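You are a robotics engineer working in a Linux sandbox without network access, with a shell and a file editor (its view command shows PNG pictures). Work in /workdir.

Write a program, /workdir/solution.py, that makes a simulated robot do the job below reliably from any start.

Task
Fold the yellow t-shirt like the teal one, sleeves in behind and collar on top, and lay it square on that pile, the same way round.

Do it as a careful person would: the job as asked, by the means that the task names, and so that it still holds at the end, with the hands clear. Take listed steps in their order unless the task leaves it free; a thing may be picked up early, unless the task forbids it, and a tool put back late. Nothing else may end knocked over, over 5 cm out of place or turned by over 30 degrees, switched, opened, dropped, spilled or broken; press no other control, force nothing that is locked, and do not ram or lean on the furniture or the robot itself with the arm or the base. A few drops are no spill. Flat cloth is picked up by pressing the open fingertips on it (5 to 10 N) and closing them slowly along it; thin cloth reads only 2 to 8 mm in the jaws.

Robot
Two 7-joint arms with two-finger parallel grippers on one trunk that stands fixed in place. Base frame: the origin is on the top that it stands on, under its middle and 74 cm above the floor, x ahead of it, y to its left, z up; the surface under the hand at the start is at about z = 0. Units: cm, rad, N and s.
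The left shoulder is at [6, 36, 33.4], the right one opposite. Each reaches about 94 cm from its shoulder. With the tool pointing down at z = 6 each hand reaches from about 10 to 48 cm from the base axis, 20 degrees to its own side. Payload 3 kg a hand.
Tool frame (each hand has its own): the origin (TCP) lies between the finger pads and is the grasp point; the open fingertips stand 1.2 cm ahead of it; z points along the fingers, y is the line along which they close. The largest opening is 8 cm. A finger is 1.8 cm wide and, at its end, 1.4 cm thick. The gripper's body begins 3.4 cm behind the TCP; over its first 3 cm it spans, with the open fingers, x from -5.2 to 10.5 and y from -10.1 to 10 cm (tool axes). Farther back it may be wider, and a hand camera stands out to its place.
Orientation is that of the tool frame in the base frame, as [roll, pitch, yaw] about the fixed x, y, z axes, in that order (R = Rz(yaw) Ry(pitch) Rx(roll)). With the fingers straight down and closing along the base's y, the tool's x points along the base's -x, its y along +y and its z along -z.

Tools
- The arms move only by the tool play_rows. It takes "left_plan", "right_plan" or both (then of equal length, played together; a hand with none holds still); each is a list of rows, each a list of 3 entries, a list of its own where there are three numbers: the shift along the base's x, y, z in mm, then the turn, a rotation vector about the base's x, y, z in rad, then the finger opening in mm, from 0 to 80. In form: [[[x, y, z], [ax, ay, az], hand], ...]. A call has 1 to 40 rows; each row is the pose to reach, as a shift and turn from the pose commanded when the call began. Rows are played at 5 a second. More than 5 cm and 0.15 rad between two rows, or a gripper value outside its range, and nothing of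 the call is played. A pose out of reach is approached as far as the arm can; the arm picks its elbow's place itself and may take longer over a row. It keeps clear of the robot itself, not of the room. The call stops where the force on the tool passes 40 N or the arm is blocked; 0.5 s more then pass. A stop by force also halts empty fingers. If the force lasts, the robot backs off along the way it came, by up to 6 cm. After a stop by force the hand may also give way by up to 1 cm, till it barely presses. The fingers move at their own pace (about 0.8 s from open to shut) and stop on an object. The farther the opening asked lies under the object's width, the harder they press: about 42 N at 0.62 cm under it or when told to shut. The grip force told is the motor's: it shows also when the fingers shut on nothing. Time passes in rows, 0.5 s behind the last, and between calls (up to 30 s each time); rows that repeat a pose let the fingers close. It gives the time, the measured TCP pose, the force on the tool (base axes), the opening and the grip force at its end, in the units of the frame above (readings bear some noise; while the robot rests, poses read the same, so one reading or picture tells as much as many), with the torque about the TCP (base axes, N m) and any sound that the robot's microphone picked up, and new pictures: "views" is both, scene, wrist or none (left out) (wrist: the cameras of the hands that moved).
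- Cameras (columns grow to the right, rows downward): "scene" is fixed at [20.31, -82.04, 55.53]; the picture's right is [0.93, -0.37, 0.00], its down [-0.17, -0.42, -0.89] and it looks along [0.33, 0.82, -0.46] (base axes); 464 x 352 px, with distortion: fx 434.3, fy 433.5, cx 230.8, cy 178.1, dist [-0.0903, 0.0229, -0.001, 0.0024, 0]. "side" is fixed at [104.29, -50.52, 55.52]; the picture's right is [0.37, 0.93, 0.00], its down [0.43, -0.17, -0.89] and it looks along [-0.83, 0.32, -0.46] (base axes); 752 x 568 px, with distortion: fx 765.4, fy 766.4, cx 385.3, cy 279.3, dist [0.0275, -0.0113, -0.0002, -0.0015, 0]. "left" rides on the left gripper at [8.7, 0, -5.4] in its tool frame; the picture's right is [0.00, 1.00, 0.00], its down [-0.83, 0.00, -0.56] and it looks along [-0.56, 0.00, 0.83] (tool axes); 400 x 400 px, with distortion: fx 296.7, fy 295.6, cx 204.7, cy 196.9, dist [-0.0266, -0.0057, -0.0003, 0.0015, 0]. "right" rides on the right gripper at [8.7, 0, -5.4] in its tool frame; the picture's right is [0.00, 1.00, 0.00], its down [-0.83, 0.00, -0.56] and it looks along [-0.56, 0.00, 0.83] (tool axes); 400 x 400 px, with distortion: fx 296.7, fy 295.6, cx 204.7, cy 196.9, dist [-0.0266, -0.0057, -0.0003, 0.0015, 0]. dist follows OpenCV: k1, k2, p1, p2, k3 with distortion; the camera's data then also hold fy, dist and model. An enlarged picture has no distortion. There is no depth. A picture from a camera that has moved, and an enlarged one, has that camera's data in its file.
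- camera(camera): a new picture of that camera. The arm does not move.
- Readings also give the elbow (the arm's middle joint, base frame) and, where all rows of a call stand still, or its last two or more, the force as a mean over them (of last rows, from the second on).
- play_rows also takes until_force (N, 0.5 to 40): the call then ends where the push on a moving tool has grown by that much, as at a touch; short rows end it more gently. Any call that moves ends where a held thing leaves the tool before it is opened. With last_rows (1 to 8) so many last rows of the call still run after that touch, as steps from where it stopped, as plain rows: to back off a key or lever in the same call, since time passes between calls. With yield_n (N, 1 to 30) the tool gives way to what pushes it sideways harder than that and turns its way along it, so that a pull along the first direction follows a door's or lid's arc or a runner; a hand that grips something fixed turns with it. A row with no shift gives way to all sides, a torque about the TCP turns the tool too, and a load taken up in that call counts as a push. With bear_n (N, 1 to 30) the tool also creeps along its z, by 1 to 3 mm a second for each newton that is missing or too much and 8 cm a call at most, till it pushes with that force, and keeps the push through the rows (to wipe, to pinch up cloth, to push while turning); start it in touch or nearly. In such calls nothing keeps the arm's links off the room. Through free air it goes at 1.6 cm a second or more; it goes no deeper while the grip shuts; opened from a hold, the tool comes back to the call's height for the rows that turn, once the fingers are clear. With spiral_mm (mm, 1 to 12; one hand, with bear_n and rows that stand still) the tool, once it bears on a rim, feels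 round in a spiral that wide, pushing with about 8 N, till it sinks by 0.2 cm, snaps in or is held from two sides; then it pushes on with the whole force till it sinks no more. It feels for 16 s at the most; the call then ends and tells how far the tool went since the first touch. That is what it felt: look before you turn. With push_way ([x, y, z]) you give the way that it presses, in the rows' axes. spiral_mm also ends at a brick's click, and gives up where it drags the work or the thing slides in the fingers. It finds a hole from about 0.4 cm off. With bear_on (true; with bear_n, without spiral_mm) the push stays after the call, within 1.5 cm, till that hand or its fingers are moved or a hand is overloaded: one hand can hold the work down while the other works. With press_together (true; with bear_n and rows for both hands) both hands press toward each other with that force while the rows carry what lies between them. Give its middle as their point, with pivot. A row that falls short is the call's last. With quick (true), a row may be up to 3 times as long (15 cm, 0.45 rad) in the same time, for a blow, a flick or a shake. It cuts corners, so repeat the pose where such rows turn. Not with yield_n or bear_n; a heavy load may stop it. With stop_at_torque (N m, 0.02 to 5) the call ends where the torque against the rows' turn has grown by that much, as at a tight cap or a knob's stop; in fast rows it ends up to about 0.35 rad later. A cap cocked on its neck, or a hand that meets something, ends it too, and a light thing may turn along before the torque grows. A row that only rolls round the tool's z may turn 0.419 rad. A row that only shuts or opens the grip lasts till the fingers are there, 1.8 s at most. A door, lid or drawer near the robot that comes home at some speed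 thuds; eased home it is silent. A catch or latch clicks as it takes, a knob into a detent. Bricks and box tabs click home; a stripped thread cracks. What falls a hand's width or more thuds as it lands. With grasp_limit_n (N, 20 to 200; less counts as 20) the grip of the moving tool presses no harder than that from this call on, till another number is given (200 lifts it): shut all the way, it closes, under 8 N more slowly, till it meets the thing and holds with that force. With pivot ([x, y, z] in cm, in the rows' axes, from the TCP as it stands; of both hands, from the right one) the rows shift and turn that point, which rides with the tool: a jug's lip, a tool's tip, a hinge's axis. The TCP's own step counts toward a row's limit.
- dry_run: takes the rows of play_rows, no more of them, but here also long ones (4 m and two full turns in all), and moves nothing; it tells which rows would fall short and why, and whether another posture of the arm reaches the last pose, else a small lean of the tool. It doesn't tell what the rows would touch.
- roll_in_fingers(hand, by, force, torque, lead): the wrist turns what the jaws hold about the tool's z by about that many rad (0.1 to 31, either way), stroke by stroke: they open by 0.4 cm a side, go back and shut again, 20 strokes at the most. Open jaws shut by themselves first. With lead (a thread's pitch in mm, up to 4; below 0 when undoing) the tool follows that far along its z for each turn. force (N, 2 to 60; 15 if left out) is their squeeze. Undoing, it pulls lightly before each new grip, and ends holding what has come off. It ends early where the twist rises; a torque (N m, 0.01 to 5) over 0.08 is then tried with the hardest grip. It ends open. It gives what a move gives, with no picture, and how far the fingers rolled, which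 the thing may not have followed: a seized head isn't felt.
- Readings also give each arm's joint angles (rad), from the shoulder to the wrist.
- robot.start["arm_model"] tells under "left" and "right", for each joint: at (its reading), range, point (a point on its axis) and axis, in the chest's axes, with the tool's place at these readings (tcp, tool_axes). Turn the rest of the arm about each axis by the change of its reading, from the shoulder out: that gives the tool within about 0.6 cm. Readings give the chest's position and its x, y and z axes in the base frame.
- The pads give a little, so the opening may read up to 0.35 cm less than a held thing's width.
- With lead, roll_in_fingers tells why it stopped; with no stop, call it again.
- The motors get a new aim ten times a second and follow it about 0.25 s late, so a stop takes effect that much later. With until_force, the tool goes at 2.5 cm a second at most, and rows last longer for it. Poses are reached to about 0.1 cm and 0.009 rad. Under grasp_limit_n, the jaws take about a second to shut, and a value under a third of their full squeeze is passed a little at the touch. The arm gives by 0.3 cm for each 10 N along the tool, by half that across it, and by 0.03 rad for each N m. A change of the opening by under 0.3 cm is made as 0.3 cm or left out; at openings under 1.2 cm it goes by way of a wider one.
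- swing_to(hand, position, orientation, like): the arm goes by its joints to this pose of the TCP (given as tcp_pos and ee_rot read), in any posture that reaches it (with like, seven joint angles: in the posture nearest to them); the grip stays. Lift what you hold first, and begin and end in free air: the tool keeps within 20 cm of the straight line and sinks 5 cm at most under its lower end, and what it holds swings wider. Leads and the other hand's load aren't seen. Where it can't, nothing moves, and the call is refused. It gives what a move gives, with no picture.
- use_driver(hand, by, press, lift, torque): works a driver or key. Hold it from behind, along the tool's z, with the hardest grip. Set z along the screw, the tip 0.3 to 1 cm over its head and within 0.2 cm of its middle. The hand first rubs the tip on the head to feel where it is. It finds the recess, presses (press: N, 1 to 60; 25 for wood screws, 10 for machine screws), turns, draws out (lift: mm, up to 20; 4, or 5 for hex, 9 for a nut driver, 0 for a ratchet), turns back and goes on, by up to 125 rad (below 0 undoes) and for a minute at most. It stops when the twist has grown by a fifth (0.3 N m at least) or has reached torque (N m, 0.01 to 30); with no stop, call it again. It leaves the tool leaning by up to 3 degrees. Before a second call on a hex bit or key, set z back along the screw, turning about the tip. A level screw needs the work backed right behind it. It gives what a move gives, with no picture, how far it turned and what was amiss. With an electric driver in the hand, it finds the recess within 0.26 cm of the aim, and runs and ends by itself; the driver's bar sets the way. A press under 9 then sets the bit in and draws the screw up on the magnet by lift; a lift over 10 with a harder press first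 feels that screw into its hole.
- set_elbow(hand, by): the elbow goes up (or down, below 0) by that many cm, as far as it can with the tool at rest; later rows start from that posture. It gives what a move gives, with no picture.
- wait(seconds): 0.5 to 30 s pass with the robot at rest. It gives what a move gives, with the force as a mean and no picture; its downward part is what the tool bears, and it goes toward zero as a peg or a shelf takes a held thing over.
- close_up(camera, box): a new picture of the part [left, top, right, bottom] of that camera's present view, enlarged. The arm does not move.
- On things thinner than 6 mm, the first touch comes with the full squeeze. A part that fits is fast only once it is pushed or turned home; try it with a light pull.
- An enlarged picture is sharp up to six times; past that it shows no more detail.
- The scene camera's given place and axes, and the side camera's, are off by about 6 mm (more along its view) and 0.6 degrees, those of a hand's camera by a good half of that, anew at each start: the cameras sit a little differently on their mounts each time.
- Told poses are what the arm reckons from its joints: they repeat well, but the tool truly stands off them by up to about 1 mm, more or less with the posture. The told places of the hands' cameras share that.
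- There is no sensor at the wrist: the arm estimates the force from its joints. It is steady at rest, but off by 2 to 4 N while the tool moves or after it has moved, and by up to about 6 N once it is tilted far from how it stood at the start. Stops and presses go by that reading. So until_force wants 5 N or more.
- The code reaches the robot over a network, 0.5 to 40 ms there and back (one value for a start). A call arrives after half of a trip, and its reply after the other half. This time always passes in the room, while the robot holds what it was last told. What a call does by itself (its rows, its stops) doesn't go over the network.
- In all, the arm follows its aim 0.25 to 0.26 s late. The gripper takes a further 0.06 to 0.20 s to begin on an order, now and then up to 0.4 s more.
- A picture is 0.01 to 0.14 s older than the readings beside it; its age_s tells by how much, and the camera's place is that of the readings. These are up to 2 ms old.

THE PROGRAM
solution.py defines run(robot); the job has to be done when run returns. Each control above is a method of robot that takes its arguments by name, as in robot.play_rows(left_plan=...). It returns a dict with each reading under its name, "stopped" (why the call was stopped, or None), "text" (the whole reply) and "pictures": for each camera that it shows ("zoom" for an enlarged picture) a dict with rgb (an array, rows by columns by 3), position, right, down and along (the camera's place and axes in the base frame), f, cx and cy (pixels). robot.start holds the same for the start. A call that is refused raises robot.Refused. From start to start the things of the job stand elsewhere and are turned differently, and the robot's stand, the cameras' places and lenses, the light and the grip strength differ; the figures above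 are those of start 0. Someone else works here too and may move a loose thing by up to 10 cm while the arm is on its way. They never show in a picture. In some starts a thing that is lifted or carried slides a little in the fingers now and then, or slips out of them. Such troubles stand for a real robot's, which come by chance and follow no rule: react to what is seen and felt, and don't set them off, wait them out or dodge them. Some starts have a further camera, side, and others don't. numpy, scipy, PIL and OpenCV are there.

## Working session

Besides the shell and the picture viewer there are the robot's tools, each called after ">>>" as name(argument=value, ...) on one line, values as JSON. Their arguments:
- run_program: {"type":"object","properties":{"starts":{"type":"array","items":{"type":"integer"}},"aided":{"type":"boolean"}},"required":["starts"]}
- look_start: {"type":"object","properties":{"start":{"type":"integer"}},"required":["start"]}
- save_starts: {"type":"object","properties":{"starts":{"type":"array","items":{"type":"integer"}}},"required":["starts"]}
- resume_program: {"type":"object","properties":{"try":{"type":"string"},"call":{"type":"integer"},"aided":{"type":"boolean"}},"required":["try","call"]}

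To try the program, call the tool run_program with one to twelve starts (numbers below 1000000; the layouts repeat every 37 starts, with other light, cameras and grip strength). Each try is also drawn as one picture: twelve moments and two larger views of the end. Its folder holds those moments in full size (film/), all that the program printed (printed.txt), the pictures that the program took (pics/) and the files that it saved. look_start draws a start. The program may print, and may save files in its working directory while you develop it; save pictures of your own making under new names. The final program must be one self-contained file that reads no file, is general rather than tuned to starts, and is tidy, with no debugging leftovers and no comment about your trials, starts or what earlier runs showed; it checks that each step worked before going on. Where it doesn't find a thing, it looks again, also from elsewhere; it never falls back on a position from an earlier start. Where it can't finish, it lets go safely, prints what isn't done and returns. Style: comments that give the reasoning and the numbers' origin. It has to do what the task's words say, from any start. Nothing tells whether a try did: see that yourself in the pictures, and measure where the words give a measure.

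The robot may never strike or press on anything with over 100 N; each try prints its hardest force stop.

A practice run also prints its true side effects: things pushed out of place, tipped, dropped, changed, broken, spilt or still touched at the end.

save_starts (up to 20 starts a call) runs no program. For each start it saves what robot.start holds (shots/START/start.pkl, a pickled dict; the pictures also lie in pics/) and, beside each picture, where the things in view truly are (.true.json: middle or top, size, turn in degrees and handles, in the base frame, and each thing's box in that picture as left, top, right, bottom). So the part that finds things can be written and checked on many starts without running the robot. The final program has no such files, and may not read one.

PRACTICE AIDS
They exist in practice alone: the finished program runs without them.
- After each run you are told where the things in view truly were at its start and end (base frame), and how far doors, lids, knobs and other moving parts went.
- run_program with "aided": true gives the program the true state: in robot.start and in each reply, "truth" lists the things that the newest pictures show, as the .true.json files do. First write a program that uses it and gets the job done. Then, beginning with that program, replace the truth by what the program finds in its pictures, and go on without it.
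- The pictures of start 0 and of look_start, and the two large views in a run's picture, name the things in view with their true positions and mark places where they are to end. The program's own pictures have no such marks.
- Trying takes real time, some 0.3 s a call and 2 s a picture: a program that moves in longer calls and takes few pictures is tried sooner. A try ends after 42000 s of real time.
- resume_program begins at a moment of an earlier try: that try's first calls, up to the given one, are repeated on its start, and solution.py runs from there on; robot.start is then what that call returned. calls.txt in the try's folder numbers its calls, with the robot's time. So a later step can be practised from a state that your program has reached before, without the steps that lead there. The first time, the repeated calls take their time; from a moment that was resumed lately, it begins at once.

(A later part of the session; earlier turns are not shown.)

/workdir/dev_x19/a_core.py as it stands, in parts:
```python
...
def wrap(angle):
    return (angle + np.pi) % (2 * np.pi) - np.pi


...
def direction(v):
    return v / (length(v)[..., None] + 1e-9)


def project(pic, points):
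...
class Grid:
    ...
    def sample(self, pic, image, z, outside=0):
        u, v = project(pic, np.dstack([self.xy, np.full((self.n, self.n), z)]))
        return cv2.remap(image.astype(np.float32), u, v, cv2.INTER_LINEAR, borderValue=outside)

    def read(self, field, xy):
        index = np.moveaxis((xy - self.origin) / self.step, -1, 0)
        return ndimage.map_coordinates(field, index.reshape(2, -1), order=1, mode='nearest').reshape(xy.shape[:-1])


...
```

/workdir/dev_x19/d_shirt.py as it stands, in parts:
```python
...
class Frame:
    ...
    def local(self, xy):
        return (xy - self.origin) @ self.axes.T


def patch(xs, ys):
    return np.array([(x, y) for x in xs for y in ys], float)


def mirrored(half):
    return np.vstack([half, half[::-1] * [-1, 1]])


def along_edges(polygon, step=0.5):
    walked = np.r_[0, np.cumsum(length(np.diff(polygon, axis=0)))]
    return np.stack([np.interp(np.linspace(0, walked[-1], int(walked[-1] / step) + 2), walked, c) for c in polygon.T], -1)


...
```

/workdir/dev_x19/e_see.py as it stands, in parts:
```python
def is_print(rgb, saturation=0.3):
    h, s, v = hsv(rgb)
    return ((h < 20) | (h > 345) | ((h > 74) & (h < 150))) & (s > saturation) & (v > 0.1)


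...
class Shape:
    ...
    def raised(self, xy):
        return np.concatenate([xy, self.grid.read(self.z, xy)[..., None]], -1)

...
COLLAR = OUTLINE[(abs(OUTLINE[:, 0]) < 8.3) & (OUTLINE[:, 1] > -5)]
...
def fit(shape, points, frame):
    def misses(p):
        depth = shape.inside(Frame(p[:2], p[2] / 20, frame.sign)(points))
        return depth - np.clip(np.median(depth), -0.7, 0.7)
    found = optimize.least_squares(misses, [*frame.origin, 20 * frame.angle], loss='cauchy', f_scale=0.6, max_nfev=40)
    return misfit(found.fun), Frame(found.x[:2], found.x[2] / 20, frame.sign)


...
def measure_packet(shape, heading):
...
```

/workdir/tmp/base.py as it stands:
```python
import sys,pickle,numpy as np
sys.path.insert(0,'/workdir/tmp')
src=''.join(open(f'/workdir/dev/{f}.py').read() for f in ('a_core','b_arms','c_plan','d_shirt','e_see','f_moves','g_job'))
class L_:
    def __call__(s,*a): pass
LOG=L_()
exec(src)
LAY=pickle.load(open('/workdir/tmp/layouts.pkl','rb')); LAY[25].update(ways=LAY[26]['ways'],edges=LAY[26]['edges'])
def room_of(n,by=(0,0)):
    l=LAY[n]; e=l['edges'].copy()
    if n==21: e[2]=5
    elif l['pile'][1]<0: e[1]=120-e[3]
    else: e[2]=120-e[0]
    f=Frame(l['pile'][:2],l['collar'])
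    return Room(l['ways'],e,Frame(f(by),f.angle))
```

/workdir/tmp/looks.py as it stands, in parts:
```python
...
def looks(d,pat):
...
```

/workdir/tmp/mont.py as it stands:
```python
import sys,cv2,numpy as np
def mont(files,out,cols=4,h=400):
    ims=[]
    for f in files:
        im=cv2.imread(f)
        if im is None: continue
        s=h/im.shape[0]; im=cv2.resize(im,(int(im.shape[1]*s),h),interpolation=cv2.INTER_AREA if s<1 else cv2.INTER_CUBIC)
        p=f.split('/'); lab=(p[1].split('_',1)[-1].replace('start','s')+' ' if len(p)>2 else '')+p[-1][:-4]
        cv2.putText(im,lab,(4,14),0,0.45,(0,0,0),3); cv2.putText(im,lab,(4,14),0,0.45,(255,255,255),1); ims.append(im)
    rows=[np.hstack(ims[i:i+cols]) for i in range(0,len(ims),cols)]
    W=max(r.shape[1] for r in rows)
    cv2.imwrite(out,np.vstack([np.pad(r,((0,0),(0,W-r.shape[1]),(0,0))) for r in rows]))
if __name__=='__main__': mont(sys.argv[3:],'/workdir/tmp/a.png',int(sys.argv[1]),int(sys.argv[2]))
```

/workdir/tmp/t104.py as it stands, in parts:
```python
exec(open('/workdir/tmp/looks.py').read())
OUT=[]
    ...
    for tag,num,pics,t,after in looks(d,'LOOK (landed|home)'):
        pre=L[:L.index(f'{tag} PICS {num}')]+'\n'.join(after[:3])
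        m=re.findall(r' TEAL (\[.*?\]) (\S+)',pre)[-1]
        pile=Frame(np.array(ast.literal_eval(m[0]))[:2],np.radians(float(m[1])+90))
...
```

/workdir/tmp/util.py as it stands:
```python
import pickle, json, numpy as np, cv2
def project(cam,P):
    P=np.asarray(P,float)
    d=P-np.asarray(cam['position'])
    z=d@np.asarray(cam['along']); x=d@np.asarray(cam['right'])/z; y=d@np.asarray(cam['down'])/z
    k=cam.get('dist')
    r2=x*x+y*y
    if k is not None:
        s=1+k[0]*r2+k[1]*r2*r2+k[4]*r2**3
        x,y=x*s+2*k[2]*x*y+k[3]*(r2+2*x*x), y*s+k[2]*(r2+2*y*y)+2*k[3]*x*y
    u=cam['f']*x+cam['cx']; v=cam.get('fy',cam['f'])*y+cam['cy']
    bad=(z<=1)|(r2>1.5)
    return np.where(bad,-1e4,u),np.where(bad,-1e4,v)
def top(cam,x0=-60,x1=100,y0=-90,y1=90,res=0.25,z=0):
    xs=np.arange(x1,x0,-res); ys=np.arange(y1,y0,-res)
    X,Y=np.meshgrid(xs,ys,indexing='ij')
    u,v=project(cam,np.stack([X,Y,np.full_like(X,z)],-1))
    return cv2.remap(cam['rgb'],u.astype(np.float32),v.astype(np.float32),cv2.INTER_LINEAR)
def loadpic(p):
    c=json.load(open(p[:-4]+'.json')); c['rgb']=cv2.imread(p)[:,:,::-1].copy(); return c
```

```bash
cd /workdir; for d in runs/030_* runs/031_*; do echo "== $d"; grep -E '^(SIDE berth|half-laid|strip collar|packet size)' $d/log.txt | cut -c1-330 | head -4; done 2>&1 | head -130
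```

```text
== runs/030_start222
SIDE berth [28.0, -8.0] 230 1 drag 9 last True
half-laid flaw 0.2 worst 0.52 near [0.4, 0.3, 0.3, 0.3, 0.3, 0.1, 0.1, 0.2, 0.1, 0.1, 0.2, 0.2] bottom [-0.5, -0.2, -0.2, -0.1, 0.1, 0.0, 0.0] far [0.0, 0.0, -0.0, -0.0, -0.1, -0.3, -0.5]
strip collar 0.14 [-0.36, 0.32] -0.01 edges [[7.9, 7.9, 7.9, 7.9, 7.9, 7.9, 8.0, 8.1, 8.1, 8.2, 8.3, 8.4], [7.6, 7.8, 7.8, 8.0, 8.0, 8.2, 8.1, 8.2, 8.3, 8.2, 8.2, 8.2]] bottom [-43.54, -43.48]
packet size [17.23, 21.27] sides [8.6, 8.6, 8.6, 8.6, 8.6, 8.3] [-8.5, -8.6, -8.5, -8.6, -8.7, -8.4] ends [9.7, 10.6, 9.9, 9.8, 10.2, 10.4, 9.3] [-10.5, -10.7, -10.6, -10.5, -10.5, -10.4, -10.3]
== runs/030_start223
SIDE berth [48.0, 26.0] 320 -1 drag 14 last True
half-laid flaw 0.19 worst 1.14 near [-0.8, -0.9, -0.8, -0.9, -0.8, -0.9, -1.0, -0.9, -1.0, -1.0, -1.1, -0.9] bottom [-0.2, -0.1, -0.1, -0.1, -0.1, -0.1, -0.1] far [0.2, 0.1, 0.1, 0.1, 0.1, -0.1, -0.1]
strip collar 0.1 [-0.26, -0.15] -0.01 edges [[7.6, 7.8, 7.7, 7.9, 7.9, 8.1, 8.1, 7.9, 7.9, 8.1, 8.4, 8.3], [7.7, 7.7, 7.7, 7.7, 7.9, 8.0, 8.0, 8.0, 8.1, 8.1, 8.1, 8.4]] bottom [-43.78, -43.63]
packet size [18.31, 20.86] sides [8.2, 8.4, 8.6, 8.8, 8.9, 8.6] [-8.5, -8.5, -8.4, -8.7, -9.0, -9.4] ends [9.1, 10.0, 10.4, 10.4, 10.3, 10.4, 8.9] [-10.2, -10.4, -10.4, -10.2, -10.2, -10.1, -9.8]
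== runs/030_start225
SIDE berth [28.0, -8.0] 230 1 drag 9 last True
half-laid flaw 0.32 worst 0.66 near [0.1, -0.1, -0.0, 0.2, 0.2, 0.2, 0.4, 0.3, 0.3, 0.5, 0.6, 0.6] bottom [-0.3, -0.2, -0.0, 0.0, -0.0, 0.1, 0.0] far [-0.2, -0.2, -0.2, -0.4, -0.4, -0.5, -0.7]
strip collar 0.28 [-0.6, 0.22] -0.0 edges [[7.4, 7.3, 7.3, 7.4, 7.7, 7.7, 7.6, 7.7, 7.9, 8.0, 8.2, 8.4], [7.1, 7.4, 7.4, 7.4, 7.6, 7.8, 8.1, 8.0, 8.1, 7.9, 8.1, 8.2]] bottom [-42.9, -43.05]
packet size [16.85, 21.04] sides [8.3, 8.2, 7.9, 7.9, 7.8, 8.5] [-8.4, -7.9, -8.0, -7.5, -8.1, -7.8] ends [9.2, 10.2, 9.4, 9.3, 10.2, 9.9, 9.5] [-9.9, -10.2, -10.5, -10.6, -10.5, -10.3, -10.0]
== runs/030_start227
SIDE berth [38.0, 6.0] 40 1 drag 4 last True
half-laid flaw 0.47 worst 1.57 near [-1.4, -1.6, -1.6, -1.4, -1.2, -1.0, -1.0, -1.1, -0.9, -0.9, -0.7, -0.9] bottom [-0.3, -0.2, 0.1, 0.5, 0.8, 1.0, 1.5] far [-0.3, -0.4, -0.5, -0.5, -0.5, -0.6, -0.6]
strip collar 0.22 [-0.35, 0.75] -0.03 edges [[7.5, 7.5, 7.6, 7.7, 7.8, 7.9, 8.1, 8.1, 8.0, 7.8, 8.0, 8.0], [7.2, 7.3, 7.7, 8.0, 8.2, 8.0, 7.8, 8.0, 8.0, 7.9, 8.1, 8.1]] bottom [-42.97, -42.66]
packet size [17.7, 21.34] sides [8.8, 8.7, 8.6, 8.4, 8.3, 7.8] [-8.5, -8.8, -8.9, -8.4, -8.0, -7.9] ends [8.8, 10.7, 10.4, 10.0, 10.1, 10.1, 9.0] [-9.7, -10.4, -10.5, -10.6, -10.7, -10.6, -10.5]
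== runs/030_start229
SIDE berth [28.0, -8.0] 230 1 drag 9 last True
half-laid flaw 0.22 worst 0.65 near [0.3, 0.2, 0.0, -0.2, -0.2, -0.3, -0.4, -0.2, -0.3, -0.4, -0.6, -0.7] bottom [-0.3, -0.3, -0.1, -0.1, -0.1, 0.0, -0.0] far [0.1, 0.1, 0.1, 0.1, -0.1, -0.2, -0.5]
strip collar 0.19 [0.45, -0.1] -0.03 edges [[7.8, 7.7, 7.5, 7.5, 7.6, 7.6, 7.8, 7.9, 8.0, 8.1, 8.1, 8.0], [7.6, 7.5, 7.5, 7.5, 7.7, 7.9, 8.0, 8.0, 8.2, 8.3, 7.9, 7.9]] bottom [-43.79, -43.56]
packet size [17.41, 22.24] sides [8.2, 8.3, 8.3, 8.3, 8.2, 8.9] [-8.4, -8.2, -8.3, -8.2, -8.1, -8.4] ends [9.1, 10.9, 11.0, 10.3, 10.0, 10.4, 9.6] [-10.7, -10.9, -11.0, -11.1, -11.1, -11.2, -11.1]
== runs/030_start234
SIDE berth [36.0, -4.0] 140 1 drag 4 last True
half-laid flaw 0.37 worst 1.5 near [0.4, 0.5, 0.7, 0.7, 0.9, 1.1, 1.2, 1.1, 1.1, 1.3, 1.5, 1.4] bottom [-0.0, 0.1, -0.1, -0.0, -0.1, -0.1, 0.2] far [-0.4, -0.4, -0.3, -0.3, -0.2, -0.3, -0.4]
strip collar 0.2 [-1.42, 0.93] -0.05 edges [[7.9, 7.6, 7.7, 7.7, 7.9, 8.2, 8.3, 8.3, 8.3, 8.5, 8.7, 8.9], [7.5, 7.7, 8.0, 8.1, 8.2, 8.2, 8.4, 8.4, 8.4, 8.5, 8.6, 8.5]] bottom [-42.97, -43.41]
packet size [17.34, 21.45] sides [8.7, 8.6, 8.3, 8.5, 8.7, 8.2] [-8.6, -8.4, -8.4, -8.6, -8.7, -8.5] ends [10.8, 10.3, 9.7, 9.7, 10.4, 9.5, 8.7] [-10.5, -10.6, -10.8, -10.7, -10.7, -10.7, -10.5]
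== runs/030_start235
== runs/030_start239
SIDE berth [40.0, -4.0] 140 1 drag 4 last True
half-laid flaw 0.4 worst 0.79 near [0.8, 0.6, 0.4, 0.3, 0.1, 0.1, 0.3, 0.3, 0.1, 0.0, 0.2, 0.5] bottom [-0.4, -0.5, 0.1, 0.2, 0.1, -0.1, -0.0] far [-0.6, -0.4, -0.2, -0.2, -0.2, -0.3, -0.5]
strip collar 0.17 [-1.01, 0.26] 0.01 edges [[8.6, 8.3, 8.3, 8.1, 8.1, 8.0, 8.3, 8.4, 8.4, 8.4, 8.5, 8.6], [8.1, 8.2, 8.3, 8.4, 8.5, 8.6, 8.4, 8.4, 8.4, 8.4, 8.4, 8.4]] bottom [-42.57, -43.13]
packet size [18.29, 21.2] sides [8.7, 8.7, 8.7, 9.0, 9.1, 9.3] [-8.5, -8.7, -8.8, -8.9, -9.1, -9.0] ends [9.8, 10.7, 9.9, 9.8, 10.2, 10.2, 9.8] [-10.6, -10.5, -10.2, -10.2, -10.2, -10.1, -10.0]
== runs/030_start242
SIDE berth [40.0, -4.0] 140 1 drag 4 last True
half-laid flaw 0.24 worst 1.01 near [-0.3, -0.3, -0.4, -0.3, -0.3, -0.3, -0.5, -0.5, -0.5, -0.4, -0.6, -0.5] bottom [-0.6, -0.5, -0.0, 0.2, 0.3, 0.5, 0.6] far [-0.1, -0.2, -0.2, -0.3, -0.5, -0.7, -1.0]
strip collar 0.25 [0.08, 0.3] -0.04 edges [[7.6, 7.4, 7.5, 7.4, 7.5, 7.6, 7.8, 7.9, 7.9, 8.0, 8.1, 8.2], [6.9, 7.2, 7.5, 7.8, 7.9, 8.1, 8.1, 8.3, 8.3, 8.2, 8.1, 7.8]] bottom [-43.45, -43.11]
packet size [16.99, 22.28] sides [8.2, 8.4, 8.4, 8.3, 8.6, 8.5] [-8.3, -8.3, -8.4, -8.5, -8.5, -8.2] ends [9.6, 11.1, 9.9, 9.8, 10.4, 10.7, 9.7] [-10.9, -11.1, -11.1, -11.2, -11.0, -11.0, -10.8]
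== runs/030_start243
SIDE berth [34.0, -16.0] 320 1 drag 14 last True
half-laid flaw 0.43 worst 1.58 near [-1.0, -0.8, -0.7, -0.5, -0.3, -0.1, -0.1, -0.0, -0.2, 0.0, 0.4, 0.6] bottom [0.7, 1.1, 1.0, 0.9, 0.7, 0.7, 1.6] far [-1.0, -0.5, -0.7, -0.6, -0.6, -0.6, -0.5]
strip collar 0.15 [-1.6, 0.56] 0.04 edges [[7.3, 7.3, 7.2, 7.3, 7.4, 7.6, 7.7, 7.7, 7.6, 7.6, 7.9, 8.0], [7.5, 7.4, 7.6, 7.6, 7.5, 7.1, 7.5, 7.2, 7.7, 8.0, 8.1, 8.1]] bottom [-40.91, -41.5]
packet size [17.89, 28.7] sides [9.0, 8.9, 7.1, 7.1, 7.5, 7.9] [-8.5, -8.5, -8.0, -7.7, -7.5, -7.7] ends [13.8, 14.0, 13.5, 13.6, 14.0, 13.4, 12.6] [-10.0, -14.4, -14.4, -14.4, -13.8, -13.3, -10.0]
== runs/030_start250
SIDE berth [28.0, -8.0] 230 1 drag 9 last True
half-laid flaw 0.48 worst 1.49 near [-0.2, -0.4, -0.5, -0.5, -0.8, -0.9, -1.1, -1.3, -1.4, -1.5, -1.4, -1.3] bottom [-0.8, -0.6, -0.4, -0.2, -0.2, -0.1, -0.1] far [-0.0, -0.0, -0.2, 0.0, 0.0, 0.1, 0.1]
strip collar 0.19 [0.92, -0.03] -0.08 edges [[8.2, 8.2, 8.2, 8.1, 8.2, 8.0, 8.1, 8.1, 8.1, 8.3, 8.6, 8.6], [7.7, 7.7, 8.0, 8.3, 8.3, 8.6, 8.6, 8.5, 8.5, 8.4, 8.4, 8.2]] bottom [-43.38, -43.16]
packet size [17.42, 21.54] sides [8.7, 8.5, 8.5, 8.6, 8.6, 8.7] [-8.4, -8.6, -8.8, -8.7, -8.5, -8.5] ends [9.5, 10.9, 10.3, 9.6, 10.0, 10.5, 9.9] [-10.4, -10.7, -10.7, -10.7, -10.7, -10.6, -10.4]
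== runs/030_start256
SIDE berth [32.0, 26.0] 70 -1 drag 14 last True
half-laid flaw 0.3 worst 0.99 near [-1.0, -0.9, -0.9, -0.7, -0.7, -0.7, -0.6, -0.5, -0.4, -0.5, -0.3, -0.0] bottom [-0.0, 0.1, -0.5, -0.1, -0.3, -0.1, 0.1] far [-0.2, -0.2, -0.1, -0.0, -0.0, 0.0, 0.1]
strip collar 0.25 [1.23, 0.57] -0.04 edges [[7.4, 7.7, 7.9, 7.9, 7.8, 7.8, 7.9, 8.0, 8.0, 8.0, 7.9, 7.9], [7.7, 7.7, 7.7, 7.7, 7.6, 7.6, 7.7, 7.9, 8.0, 8.0, 8.2, 8.1]] bottom [-43.66, -42.69]
strip collar 0.24 [0.92, 0.6] -0.02 edges [[7.2, 7.7, 7.8, 7.8, 7.9, 7.9, 7.9, 7.9, 7.9, 8.0, 8.0, 8.0], [7.6, 7.5, 7.8, 7.7, 7.7, 7.7, 7.8, 7.9, 7.9, 7.9, 8.3, 8.0]] bottom [-43.87, -42.81]
== runs/031_start260
SIDE berth [26.0, 6.0] 130 -1 drag 9 last True
half-laid flaw 0.29 worst 0.73 near [0.7, 0.6, 0.6, 0.5, 0.3, 0.4, 0.2, 0.1, -0.1, -0.1, -0.2, -0.2] bottom [-0.3, -0.2, -0.3, -0.2, -0.2, -0.1, -0.2] far [-0.2, 0.0, -0.0, 0.0, -0.1, -0.2, -0.4]
strip collar 0.21 [0.38, -0.09] -0.01 edges [[8.0, 8.2, 8.5, 8.4, 8.4, 8.3, 8.4, 8.4, 8.1, 8.2, 8.2, 8.3], [8.4, 8.1, 8.2, 8.2, 8.3, 8.2, 8.3, 8.3, 8.2, 8.3, 8.4, 8.2]] bottom [-43.38, -43.01]
packet size [17.8, 22.47] sides [8.8, 8.8, 8.8, 8.8, 8.7, 8.7] [-8.9, -8.7, -8.7, -8.7, -8.9, -8.5] ends [9.2, 10.9, 11.0, 10.0, 9.7, 10.4, 10.7] [-10.7, -10.9, -11.1, -10.9, -11.2, -11.2, -11.2]
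== runs/031_start261
SIDE berth [26.0, -6.0] 230 1 drag 9 last True
== runs/031_start264
== runs/031_start265
SIDE berth [40.0, 8.0] 40 1 drag 4 last True
half-laid flaw 0.22 worst 0.73 near [0.6, 0.6, 0.5, 0.5, 0.4, 0.3, 0.3, 0.1, 0.1, 0.0, 0.1, -0.2] bottom [-0.5, -0.4, 0.2, 0.3, 0.3, 0.4, 0.3] far [-0.0, -0.2, -0.1, -0.2, -0.3, -0.4, -0.7]
strip collar 0.17 [-0.2, 0.83] -0.05 edges [[7.2, 7.4, 7.5, 7.5, 7.6, 7.6, 7.8, 8.1, 8.1, 7.9, 8.0, 8.0], [7.0, 7.2, 7.4, 7.6, 7.8, 8.0, 7.8, 7.7, 7.9, 7.9, 8.0, 8.0]] bottom [-43.29, -42.61]
packet size [16.22, 22.18] sides [8.0, 8.0, 7.8, 8.1, 8.1, 8.0] [-7.9, -8.0, -7.9, -7.9, -8.1, -8.1] ends [9.3, 11.1, 10.7, 10.0, 10.0, 10.4, 9.1] [-10.5, -10.7, -10.7, -11.1, -11.1, -11.1, -10.9]
== runs/031_start267
SIDE berth [48.0, 26.0] 320 -1 drag 14 last True
half-laid flaw 0.3 worst 0.91 near [-0.7, -0.9, -0.9, -0.8, -0.8, -0.9, -0.8, -0.6, -0.5, -0.4, -0.3, -0.2] bottom [0.1, 0.3, 0.3, 0.3, 0.1, 0.2, 0.2] far [-0.3, -0.3, -0.4, -0.4, -0.4, -0.4, -0.3]
strip collar 0.17 [0.43, -0.05] -0.02 edges [[7.4, 7.5, 7.7, 7.7, 7.8, 7.8, 7.9, 7.9, 8.0, 8.0, 8.3, 8.2], [7.7, 7.6, 7.6, 7.5, 7.8, 7.8, 7.9, 7.9, 8.0, 8.1, 8.1, 8.2]] bottom [-42.19, -41.84]
strip collar 0.17 [0.38, -0.04] -0.02 edges [[7.3, 7.5, 7.7, 7.8, 7.8, 7.9, 7.9, 8.0, 7.9, 7.9, 8.1, 8.2], [7.7, 7.6, 7.7, 7.6, 7.6, 7.8, 7.8, 7.8, 8.0, 8.1, 8.0, 8.2]] bottom [-42.18, -42.04]
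== runs/031_start269
SIDE berth [40.0, 8.0] 40 1 drag 4 last True
half-laid flaw 0.2 worst 1.25 near [-0.6, -0.7, -0.8, -1.0, -0.9, -0.8, -0.8, -0.9, -1.1, -1.0, -1.1, -1.3] bottom [-0.4, -0.3, 0.2, 0.1, 0.1, 0.4, 0.3] far [-0.3, -0.3, -0.2, -0.2, -0.3, -0.4, -0.4]
strip collar 0.21 [0.54, 0.05] -0.01 edges [[8.0, 7.9, 7.7, 7.9, 7.9, 8.0, 8.2, 8.3, 8.1, 8.1, 8.0, 8.2], [7.8, 7.9, 7.9, 7.9, 8.1, 8.2, 8.1, 8.2, 8.2, 8.3, 8.1, 8.1]] bottom [-43.03, -42.98]
packet size [17.01, 21.18] sides [8.4, 8.5, 8.5, 8.4, 8.2, 8.4] [-8.4, -8.4, -8.5, -8.5, -8.2, -8.0] ends [8.7, 10.4, 10.3, 9.6, 9.5, 10.5, 9.4] [-10.4, -10.5, -10.5, -10.6, -10.3, -10.4, -10.1]
== runs/031_start272
== runs/031_start275
SIDE berth [48.0, 26.0] 320 -1 drag 14 last True
half-laid flaw 0.21 worst 1.18 near [-0.1, -0.4, -0.4, -0.4, -0.3, -0.4, -0.4, -0.6, -0.7, -0.9, -1.0, -1.2] bottom [0.4, 0.7, 0.4, 0.3, 0.3, 0.2, 0.1] far [-0.1, -0.0, 0.0, 0.1, 0.0, -0.1, -0.6]
strip collar 0.14 [-0.21, 0.33] -0.05 edges [[7.5, 7.7, 7.9, 8.3, 8.3, 8.5, 8.3, 8.5, 8.2, 8.2, 8.3, 8.1], [7.9, 7.9, 7.7, 7.8, 8.0, 8.2, 8.2, 8.3, 8.1, 8.1, 8.2, 8.2]] bottom [-43.51, -42.51]
strip collar 0.13 [-0.0, -0.08] -0.06 edges [[7.5, 7.7, 7.9, 8.3, 8.4, 8.5, 8.3, 8.3, 8.2, 8.2, 8.2, 8.0], [7.9, 7.9, 7.7, 7.7, 7.9, 8.2, 8.2, 8.2, 8.2, 8.1, 8.1, 8.3]] bottom [-43.5, -42.55]
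== runs/031_start280
SIDE berth [44.0, -12.0] 60 1 drag 9 last True
half-laid flaw 0.35 worst 0.64 near [0.3, 0.2, 0.1, 0.1, -0.0, 0.1, 0.1, -0.0, 0.0, 0.1, 0.5, 0.6] bottom [-0.6, -0.4, -0.4, -0.3, -0.3, -0.2, -0.2] far [0.1, -0.0, -0.0, 0.0, 0.0, 0.1, 0.1]
strip collar 0.14 [-0.53, 0.9] -0.02 edges [[7.5, 7.4, 7.4, 7.5, 7.5, 7.6, 7.7, 7.7, 7.8, 8.1, 8.2, 8.5], [7.0, 7.2, 7.5, 7.7, 7.8, 8.0, 8.0, 8.0, 8.0, 8.0, 8.0, 7.9]] bottom [-43.53, -43.59]
packet size [16.44, 22.5] sides [8.1, 8.1, 8.1, 8.2, 8.2, 8.2] [-8.0, -8.1, -8.3, -8.2, -8.2, -8.1] ends [10.6, 11.2, 10.4, 10.2, 10.6, 11.0, 9.7] [-10.8, -11.2, -11.3, -11.3, -11.1, -10.9, -10.8]
== runs/031_start282
SIDE berth [26.0, 6.0] 130 -1 drag 9 last True
half-laid flaw 0.37 worst 0.82 near [0.8, 0.7, 0.5, 0.4, 0.3, 0.1, -0.1, -0.2, -0.3, -0.5, -0.5, -0.5] bottom [0.3, 0.2, 0.2, 0.2, 0.1, -0.0, -0.1] far [-0.4, -0.4, -0.3, -0.2, -0.1, -0.1, -0.2]
strip collar 0.29 [0.12, 0.01] -0.02 edges [[7.9, 8.0, 8.0, 8.2, 8.3, 8.2, 8.3, 8.2, 8.2, 8.2, 8.3, 8.2], [8.0, 8.2, 8.1, 8.2, 8.2, 8.1, 8.1, 8.0, 8.2, 8.1, 8.2, 8.3]] bottom [-42.12, -42.05]
packet size [16.84, 22.29] sides [8.3, 8.3, 8.1, 8.2, 8.4, 8.1] [-8.1, -8.2, -8.4, -8.4, -8.2, -8.3] ends [10.3, 11.1, 10.6, 9.5, 10.1, 10.7, 10.2] [-10.6, -10.8, -11.1, -11.1, -11.1, -11.2, -10.9]
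== runs/031_start293
SIDE berth [46.0, 30.0] 320 -1 drag 9 last True
half-laid flaw 0.17 worst 0.97 near [1.0, 0.9, 0.7, 0.5, 0.4, 0.3, 0.1, 0.0, -0.1, -0.3, -0.5, -0.5] bottom [0.3, 0.3, 0.2, 0.2, 0.1, -0.0, -0.0] far [-0.0, -0.2, -0.2, -0.1, -0.1, -0.2, -0.4]
strip collar 0.72 [-0.87, -2.07] -0.07 edges [[12.6, 12.7, 12.6, 12.5, 12.2, 11.9, 11.6, 11.2, 15.3, 17.0, 17.4, 14.3], [12.0, 12.3, 12.7, 13.0, 13.3, 13.4, 13.6, 13.7, 14.0, 14.1, 14.4, 14.5]] bottom [-42.09, -44.01]
half-laid flaw 0.3 worst 1.01 near [1.0, 0.9, 0.8, 0.7, 0.6, 0.5, 0.2, 0.1, -0.1, -0.3, -0.4, -0.6] bottom [0.8, 0.7, 0.7, 0.7, 0.6, 0.4, 0.4] far [-0.7, -0.3, -0.3, -0.1, -0.1, -0.1, -0.2]
== runs/031_start309
SIDE berth [48.0, 24.0] 320 -1 drag 14 last True
half-laid flaw 0.27 worst 0.43 near [-0.2, -0.0, -0.0, 0.1, 0.3, 0.2, 0.2, 0.2, 0.2, 0.3, 0.3, 0.4] bottom [-0.4, -0.1, -0.1, -0.1, -0.0, 0.0, 0.1] far [0.1, 0.0, -0.2, -0.1, -0.1, -0.3, -0.2]
strip collar 0.1 [0.51, 0.05] -0.03 edges [[7.8, 8.0, 8.2, 8.4, 8.4, 8.4, 8.4, 8.3, 8.1, 8.3, 8.3, 8.5], [7.6, 8.0, 8.1, 8.1, 8.3, 8.3, 8.4, 8.3, 8.2, 8.4, 8.4, 8.4]] bottom [-43.49, -43.12]
strip collar 0.12 [0.87, -0.09] -0.04 edges [[7.6, 8.0, 8.2, 8.4, 8.5, 8.5, 8.3, 8.4, 8.2, 8.3, 8.3, 8.5], [7.8, 8.0, 8.3, 8.3, 8.2, 8.4, 8.3, 8.5, 8.3, 8.4, 8.4, 8.5]] bottom [-43.55, -43.43]
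```

```bash
cd /workdir; python tmp/mont.py 4 300 $(for s in 031_start269 031_start309 031_start265 031_start282 031_start275 031_start293 030_start234 030_start250; do ls runs/$s/pics/*zoom*.png | head -2; done)
```

```text
(no output)
```

View /workdir/tmp/a.png

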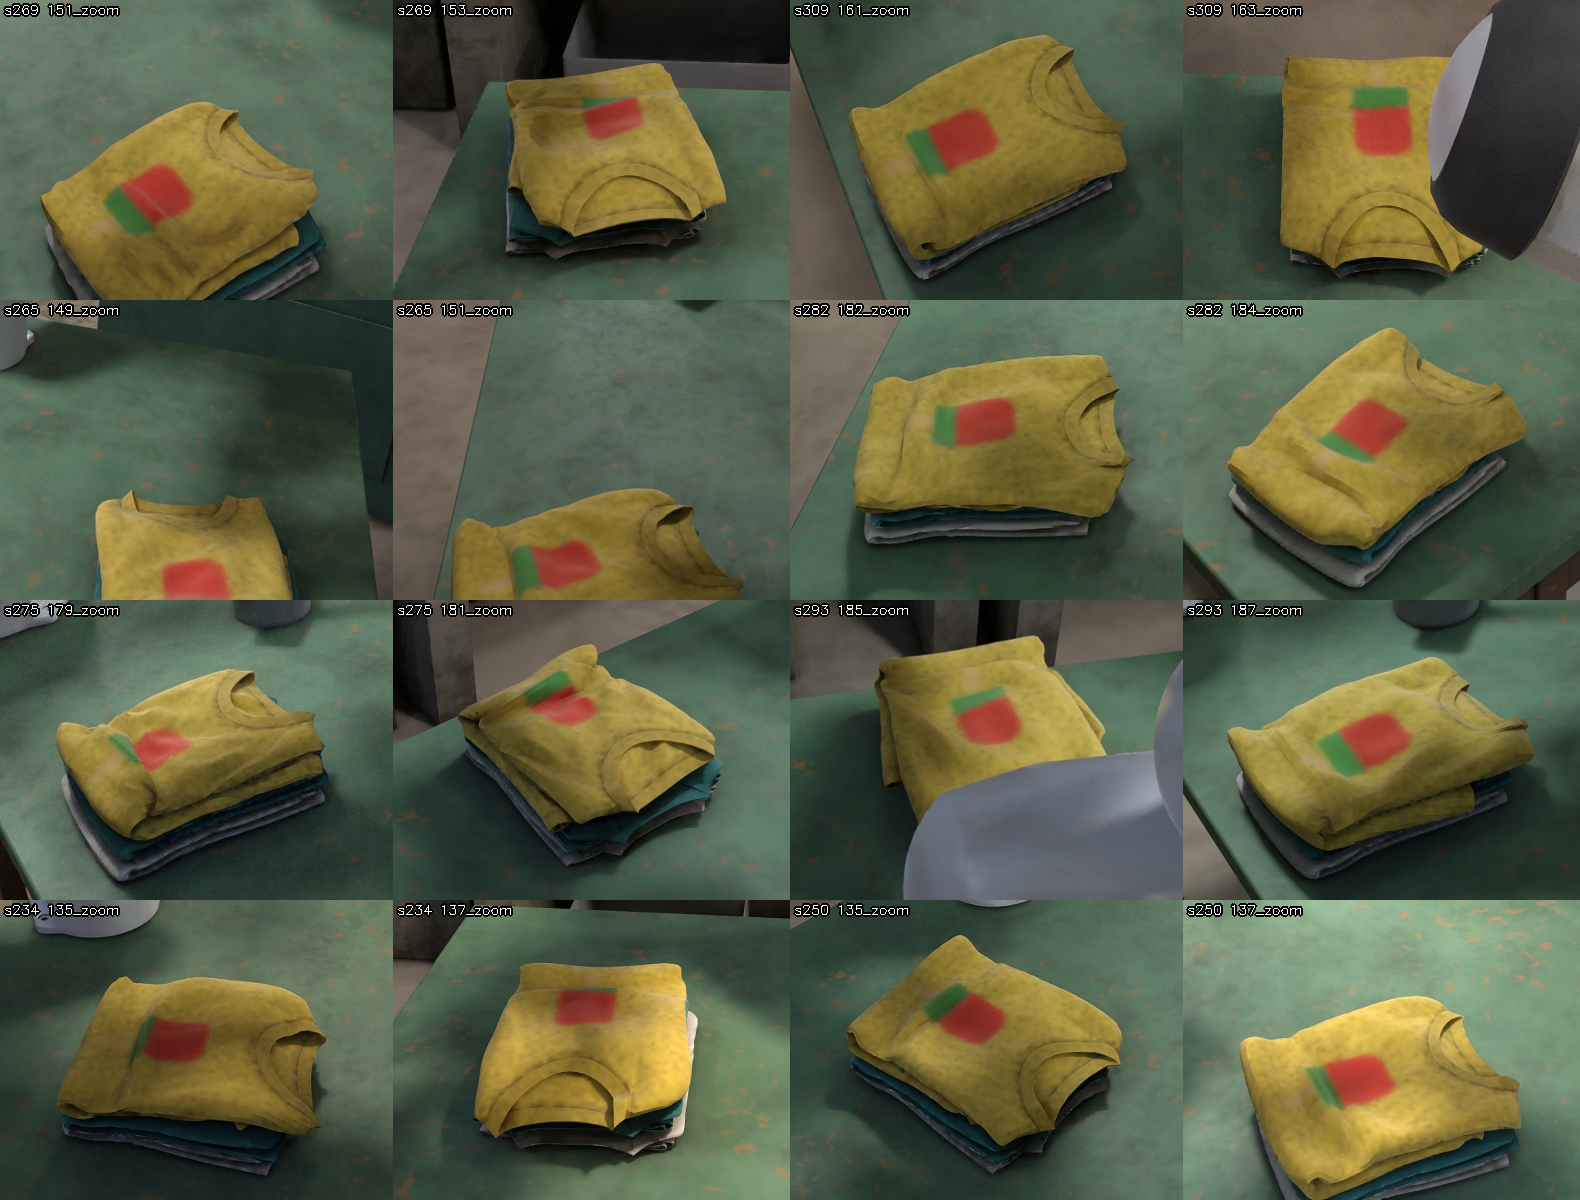

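```bash
cd /workdir; cat > tmp/t124.py <<'EOF'
exec(open('/workdir/tmp/looks.py').read())
LOG=lambda *a:None
def neck_search(shape, frame):
    normal = direction(np.gradient(NECK2, axis=0)) @ [[0, 1], [-1, 0]] if 0 else None
NECK2=along_edges(mirrored(np.array([(0, -7.2), (2, -6.8), (3.7, -5.7), (5, -4)]))[[3,2,1,0,7,6,5,4][::1]][[0,1,2,3,5,6,7]],0.3)[::-1]
def search(shape,frame):
    normal = direction(np.gradient(NECK2, axis=0)) @ [[0, 1], [-1, 0]]
    shifts = patch(np.arange(-6, 6.1, 0.25), np.arange(-3.5, 3.1, 0.25))[:, None]
    pic=shape.pics[0]
    light = np.log(cv2.GaussianBlur(pic['rgb'].astype(np.float32).sum(-1), (0, 0), 0.6) + 1)
    outer, seam, inner = (cv2.remap(light, *project(pic, shape.raised(frame(NECK2 + shifts + d * normal))), cv2.INTER_LINEAR) for d in (-0.55, 0, 0.55))
    dark = ndimage.uniform_filter1d(np.minimum(outer, inner) - seam, 5, axis=1)
    sc=np.clip(dark,-0.02,0.06).mean(1)
    return sc.max(),shifts[sc.argmax(),0]
for d in sys.argv[1:]:
    L=open('/workdir/'+d+'/log.txt').read()
    for tag,num,pics,t,after in looks(d,'LOOK (landed)'):
        pre=L[:L.index(f'{tag} PICS {num}')]+'\n'.join(after[:3])
        m=re.findall(r' TEAL (\[.*?\]) (\S+)',pre)[-1]
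        pile=Frame(np.array(ast.literal_eval(m[0]))[:2],np.radians(float(m[1])+90))
        shape=Shape(pics,pile.origin,5.5)
        fr,span=measure_packet(shape,pile.angle)
        fits=[fit(shape,COLLAR[abs(COLLAR[:,0])<7],Frame(fr([x,span[1]/2]),fr.angle)) for x in (-3,0,3)]
        f,c=min(fits,key=lambda f:f[0])
        sc,sh=search(shape,Frame(fr([0,span[1]/2]),fr.angle))
        g=shape.grid
        pr=g.xy[(shape.depth>2)&(g.sample(pics[0],is_print(pics[0]['rgb']),5.5)>0.5)]
        (cx,cy),wh,deg=cv2.minAreaRect(fr.local(pr).astype(np.float32)) if len(pr) else ((0,0),(0,0),0)
        print(d[-7:],'true neck',fr.local(t['neck'][:2]).round(1),'fit %.2f'%f,fr.local(c.origin).round(1),'%.0f'%np.degrees(wrap(c.angle-fr.angle)),'seam %.3f'%sc,sh,'print',np.round([cx,cy],1),np.round(wh,1),round((deg+45)%90-45),round(shape.printed))
EOF
cat tmp/looks.py | head -30; python tmp/t124.py runs/030_* runs/031_* 2>&1 | cut -c1-190
```

```text
import sys,re,ast,os,numpy as np,glob
sys.path.insert(0,'/workdir/tmp')
exec(open('/workdir/tmp/base.py').read())
import util
def looks(d,pat):
    d='/workdir/'+d
    L=open(d+'/log.txt').read().split('\n')
    g=[l for l in L if l.startswith('gains')][0]; gains=dict(zip(HANDS,[np.array(ast.literal_eval(x)) for x in re.findall(r'\[.*?\]',g)]))
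    for i,l in enumerate(L):
        m=re.match(r'(.*) PICS (\d+)',l)
        if not m or not re.search(pat,m[1]): continue
        n=1 if re.search('PUSHED|landed|home|WATCH',m[1]) else 2
        pics=[balanced(util.loadpic(f),gains['left' if 'left' in f else 'right']) for j in range(n) for f in glob.glob(f'{d}/pics/{int(m[2])-j:03d}_*.png') if 'left' in f or 'right' in f]
        t=[x for x in [re.match(r'.* TRUTH (\[\[.*?\]\]) neck (\[.*?\]) open (\S+) top (\S+) corners (.*)',x) for x in L[i+1:i+4]] if x]
        truth=dict(own=np.array(ast.literal_eval(t[0][1])),neck=np.array(ast.literal_eval(t[0][2])),top=float(t[0][4]),corners=np.array(ast.literal_eval(t[0][5]))) if t else None
        yield m[1],m[2],pics,truth,L[i+1:i+12]
tart222 true neck [ 1.1 10. ] fit 0.12 [ 1.  10.6] 6 seam 0.051 [0.5 0.5] print [ 0.4 -3.5] [7.5 5.3] -8 32
tart223 true neck [0.6 9. ] fit 0.11 [ 0.4 10. ] 1 seam 0.052 [0.75 0.25] print [ 0.2 -2. ] [2.5 5.2] -4 12
tart223 true neck [0.1 9.3] fit 0.25 [ 0.3 10.1] -1 seam 0.059 [0.75 0.75] print [ 1.3 -4. ] [6.7 5.1] -1 32
tart225 true neck [ 2.  10.1] fit 0.15 [ 1.1 11.2] -4 seam 0.050 [1.   1.75] print [ 0.4 -2.6] [7.4 5.3] -1 36
tart227 true neck [-0.1 10.8] fit 0.42 [-1.8 11.8] 12 seam 0.045 [-1.25 -0.75] print [-0.8 -3.8] [5.3 5.9] 3 27
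tart229 true neck [-0.3 10.5] fit 0.13 [-0.1 11.7] 5 seam 0.051 [-1.  1.] print [-0.3 -2.9] [7.4 5.5] -4 36
tart234 true neck [ 3.  10.6] fit 0.13 [ 2.1 11.9] 0 seam 0.052 [1.25 1.75] print [ 0.8 -2.4] [7.  5.5] 0 34
tart239 true neck [ 0.4 10.4] fit 0.12 [ 0.1 11.8] 4 seam 0.056 [-0.75  1.5 ] print [-0.3 -2.9] [5.3 7.6] 2 36
tart242 true neck [ 1.  10.6] fit 0.11 [ 0.8 11.8] 3 seam 0.054 [0.  0.5] print [-0.6 -3.1] [7.4 5.2] -7 34
tart243 true neck [14.  9.] fit 0.59 [-1.3 13.2] 36 seam 0.019 [ 5.   -1.25] print [ 7.7 -3.1] [7.  1.5] -20 8
tart250 true neck [-0.2 10.8] fit 0.07 [-0.2 11.2] 1 seam 0.056 [-0.25  1.25] print [-0.3 -2.8] [7.3 5.4] 0 35
tart260 true neck [-2.4 10.7] fit 0.07 [-2.8 11.5] 3 seam 0.049 [-2.25  1.25] print [-1.2 -2.6] [5.4 6.8] 6 29
tart265 true neck [ 0.4 11. ] fit 0.10 [-0.1 12.8] 7 seam 0.051 [-0.75  0.25] print [-0.4 -3. ] [7.2 5.5] -2 34
tart267 true neck [-3.2 11. ] fit 0.22 [-3.4 11.4] 14 seam 0.051 [-3.   1.5] print [-1.1 -2.2] [5.  7.2] 9 32
tart269 true neck [-0.9 11.1] fit 0.08 [-0.6 11.7] 0 seam 0.057 [-0.75  0.75] print [-1.2 -3.1] [5.3 7.2] 1 34
tart275 true neck [-2.5  9.3] fit 0.09 [-2.5 11. ] 8 seam 0.044 [-1.5  -0.25] print [-0.1 -4.3] [5.3 6.4] 8 30
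tart280 true neck [ 1.3 11.5] fit 0.08 [ 0.8 13.1] -1 seam 0.056 [1. 1.] print [ 1.2 -2.6] [7.5 5.5] -3 37
tart282 true neck [-1.7 11.4] fit 0.14 [-1.2 12.2] 2 seam 0.056 [0.  1.5] print [-0.2 -1.8] [7.6 5.4] 0 37
tart293 true neck [-1.6 11.8] fit 0.16 [-1.1 12. ] 3 seam 0.058 [0.   1.75] print [ 0.  -1.7] [5.  7.4] 0 34
tart309 true neck [-1.  10.6] fit 0.06 [-0.8 11.5] -0 seam 0.055 [-0.5  1. ] print [-0.8 -3.4] [5.3 7.6] 0 35
```

```bash
cd /workdir; for s in 261 293 280; do echo == $s; grep -n -B4 -A3 '^SETBACK.*force' runs/031_start$s/log.txt | sed -E 's/ e[0-9]+ q\[[^]]*\]//g; s/real=[0-9]+ //' | cut -c1-260; done; grep -h '^SETBACK' runs/03[01]_*/log.txt | sed -E 's/[0-9.]+/N/g' | cut -c1-120 | sort | uniq -c | sort -rn
```

```text
== 261
140-m49 t=155.3 rows=4 l:[27.1, 29.2, 1.9, -0.9, -0.3, 0.4] F[-0.3, -1.0, 1.4] w4.2 r:[50.6, 0.0, 1.6, 2.7, 0.0, 0.0] F[1.0, 0.1, -0.2] w3.0  
141-m50 t=158.3 rows=4 l:[27.1, 29.0, 1.8, -0.9, -0.3, 0.4] F[-0.8, -0.1, 0.5] w0.48 r:[50.8, 0.2, 1.5, 2.7, 0.0, -0.0] F[-0.6, -0.4, 0.2] w0.42 {'bear_n': 8, 'push_way': [0, 0, -1]} stopped in row 3 (left hand): the force on the tool passed its limit at 40 N 
142-SIDE berth [26.0, -6.0] 230 1 drag 9 last True
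143-m51 t=158.9 rows=21 l:[27.1, 29.0, 1.7, -0.9, -0.3, 0.4] F[0.6, 1.4, 5.6] w0.48 ERR67.5 r:[50.8, 0.2, 1.5, 2.7, 0.0, -0.0] F[-0.3, 0.4, -0.4] w0.39 ERR57.5  stopped in row 1 (left hand): the force on the tool passed its limit at 40 N (the readings are from
144:SETBACK stopped in row 1 (left hand): the force on the tool passed its limit at 40 N (the readings are from after the stop); the commanded pose is now the measured one
145-m52 t=160.5 rows=1 l:[27.1, 29.1, 1.7, -0.9, -0.3, 0.4] F[0.4, 1.9, 4.1] w3.14 r:[50.8, 0.2, 1.6, 2.7, 0.0, -0.0] F[0.0, 0.2, -0.5] w3.19  
146-m53 t=162.1 rows=3 l:[31.0, 24.2, 12.0, -0.9, -0.3, 0.4] F[-1.3, 2.7, -0.7] w7.95 r:[50.7, 0.2, 13.5, 2.7, -0.0, -0.0] F[-0.1, 0.9, -1.0] w8.01  
147-m54 t=163.8 rows=swing l:[28.3, 13.5, 49.8, -1.6, 0.0, 0.1] F[-0.9, 0.0, 0.0] w7.95  
== 293
164-   still 0.0 0.0
165-m58 t=185.0 rows=4 l:[22.6, 34.0, 1.9, -0.4, -0.5, 0.2] F[-2.4, 1.6, 1.2] w3.0 r:[40.8, 8.9, 1.6, 2.2, -0.0, 0.0] F[0.9, -0.5, 0.5] w3.0  
166-m59 t=187.9 rows=4 l:[22.7, 33.8, 1.8, -0.4, -0.5, 0.2] F[-1.6, 1.8, 1.3] w0.24 r:[40.8, 9.2, 1.5, 2.2, 0.0, 0.0] F[-0.1, -1.0, 2.5] w0.38 {'bear_n': 8, 'push_way': [0, 0, -1]} stopped in row 3 (left hand): the force on the tool passed its limit at 40 N (t
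167-m60 t=188.5 rows=15 l:[22.7, 33.9, 1.7, -0.4, -0.5, 0.2] F[-2.7, 1.9, 5.8] w0.25 ERR15.0 r:[40.8, 9.2, 1.6, 2.2, 0.0, 0.0] F[0.1, 0.0, 2.0] w0.38 ERR26.8  stopped in row 1 (left hand): the force on the tool passed its limit at 40 N (the readings are from a
168:SETBACK stopped in row 1 (left hand): the force on the tool passed its limit at 40 N (the readings are from after the stop); the commanded pose is now the measured one
169-m61 t=194.9 rows=1 l:[22.6, 33.9, 1.8, -0.4, -0.5, 0.2] F[-2.7, 0.8, -0.5] w3.23 r:[40.8, 9.2, 1.6, 2.2, 0.0, 0.0] F[0.4, -0.4, 0.9] w3.16  
170-m62 t=196.5 rows=3 l:[28.4, 31.2, 12.0, -0.4, -0.5, 0.2] F[-1.6, 1.5, 0.0] w7.97 r:[40.7, 9.2, 13.5, 2.2, 0.0, 0.0] F[-0.1, 0.8, -0.5] w7.97  
171-m63 t=198.6 rows=swing l:[42.7, 41.3, 48.2, -1.0, -0.2, 0.3] F[-1.5, 0.0, -1.2] w7.97  
== 280
79-m31 t=114.3 rows=4 r:[31.2, -17.4, 1.7, 1.7, 0.0, -0.1] F[-0.5, 0.8, 1.2] w2.96  
80-m32 t=116.6 rows=4 r:[31.3, -17.3, 1.6, 1.7, 0.0, -0.1] F[0.4, 0.9, 2.1] w0.27 {'bear_n': 8, 'push_way': [0, 0, -1]} 
81-WIDE [31.3, -29.99] 230 -1 sleeve hand right laycost 0.0
82-m33 t=117.2 rows=17 l:[26.4, 18.1, 21.6, -1.4, -0.2, 0.2] F[-0.4, 0.4, 2.8] w0.23 ERR24.2 r:[31.3, -17.3, 1.6, 1.7, 0.0, -0.2] F[-1.2, 0.2, 4.3] w0.27 ERR58.1  stopped in row 1 (right hand): the force on the tool passed its limit at 40 N (the readings are f
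83:SETBACK stopped in row 1 (right hand): the force on the tool passed its limit at 40 N (the readings are from after the stop); the commanded pose is now the measured one
84-m34 t=118.5 rows=1 r:[31.3, -17.3, 1.6, 1.7, 0.0, -0.2] F[-0.8, 0.2, 0.8] w3.15  
85-m35 t=120.4 rows=3 r:[31.1, -15.6, 13.4, 1.7, 0.0, -0.1] F[0.6, 0.5, -1.1] w7.98  
86-m36 t=122.5 rows=swing r:[36.6, -45.5, 42.0, 0.5, 0.0, -0.0] F[0.0, 0.3, -1.9] w7.98  
--
122-   still 0.01 0.0
123-m53 t=166.0 rows=4 r:[40.8, -43.3, 1.8, 2.3, -0.0, 0.0] F[-1.2, -0.5, 0.0] w2.81  
124-m54 t=168.1 rows=4 r:[40.8, -43.3, 1.3, 2.3, 0.0, -0.0] F[-3.9, -2.9, 36.4] w0.3 {'bear_n': 8, 'push_way': [0, 0, -1]} 
125-m55 t=168.8 rows=29 r:[40.8, -43.3, 1.4, 2.3, -0.0, -0.0] F[-1.3, 0.2, 13.8] w0.3 ERR21.7  stopped in row 1 (right hand): the force on the tool passed its limit at 40 N (the readings are from after the stop); the commanded pose is now the measured one
126:SETBACK stopped in row 1 (right hand): the force on the tool passed its limit at 40 N (the readings are from after the stop); the commanded pose is now the measured one
127-m56 t=169.9 rows=1 r:[40.8, -43.3, 1.4, 2.3, -0.0, -0.0] F[-0.6, -1.3, 3.1] w3.19  
128-m57 t=171.1 rows=3 r:[40.8, -43.2, 13.3, 2.3, 0.0, -0.0] F[-0.1, -0.4, -1.3] w7.98  
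129-m58 t=173.4 rows=swing l:[35.1, 9.8, 50.0, -1.4, -0.0, 0.1] F[1.0, 0.1, 0.6] w8.02  
      8 SETBACK the arms have no way for the next step
      5 SETBACK stopped in row N (left hand): the arm was blocked (arm near the other arm); the commanded pose is now the measur
      2 SETBACK the trailing tip is out of reach
      2 SETBACK stopped in row N (right hand): the force on the tool passed its limit at N N (the readings are from after the st
      2 SETBACK stopped in row N (left hand): the force on the tool passed its limit at N N (the readings are from after the sto
      1 SETBACK the cloth slipped out of the fingers
      1 SETBACK stopped in row N (right hand): the arm was blocked; the commanded pose is now the measured one
      1 SETBACK stopped in row N (left hand): the held thing left the tool; the commanded pose is now the measured one
      1 SETBACK an arm fell short
```

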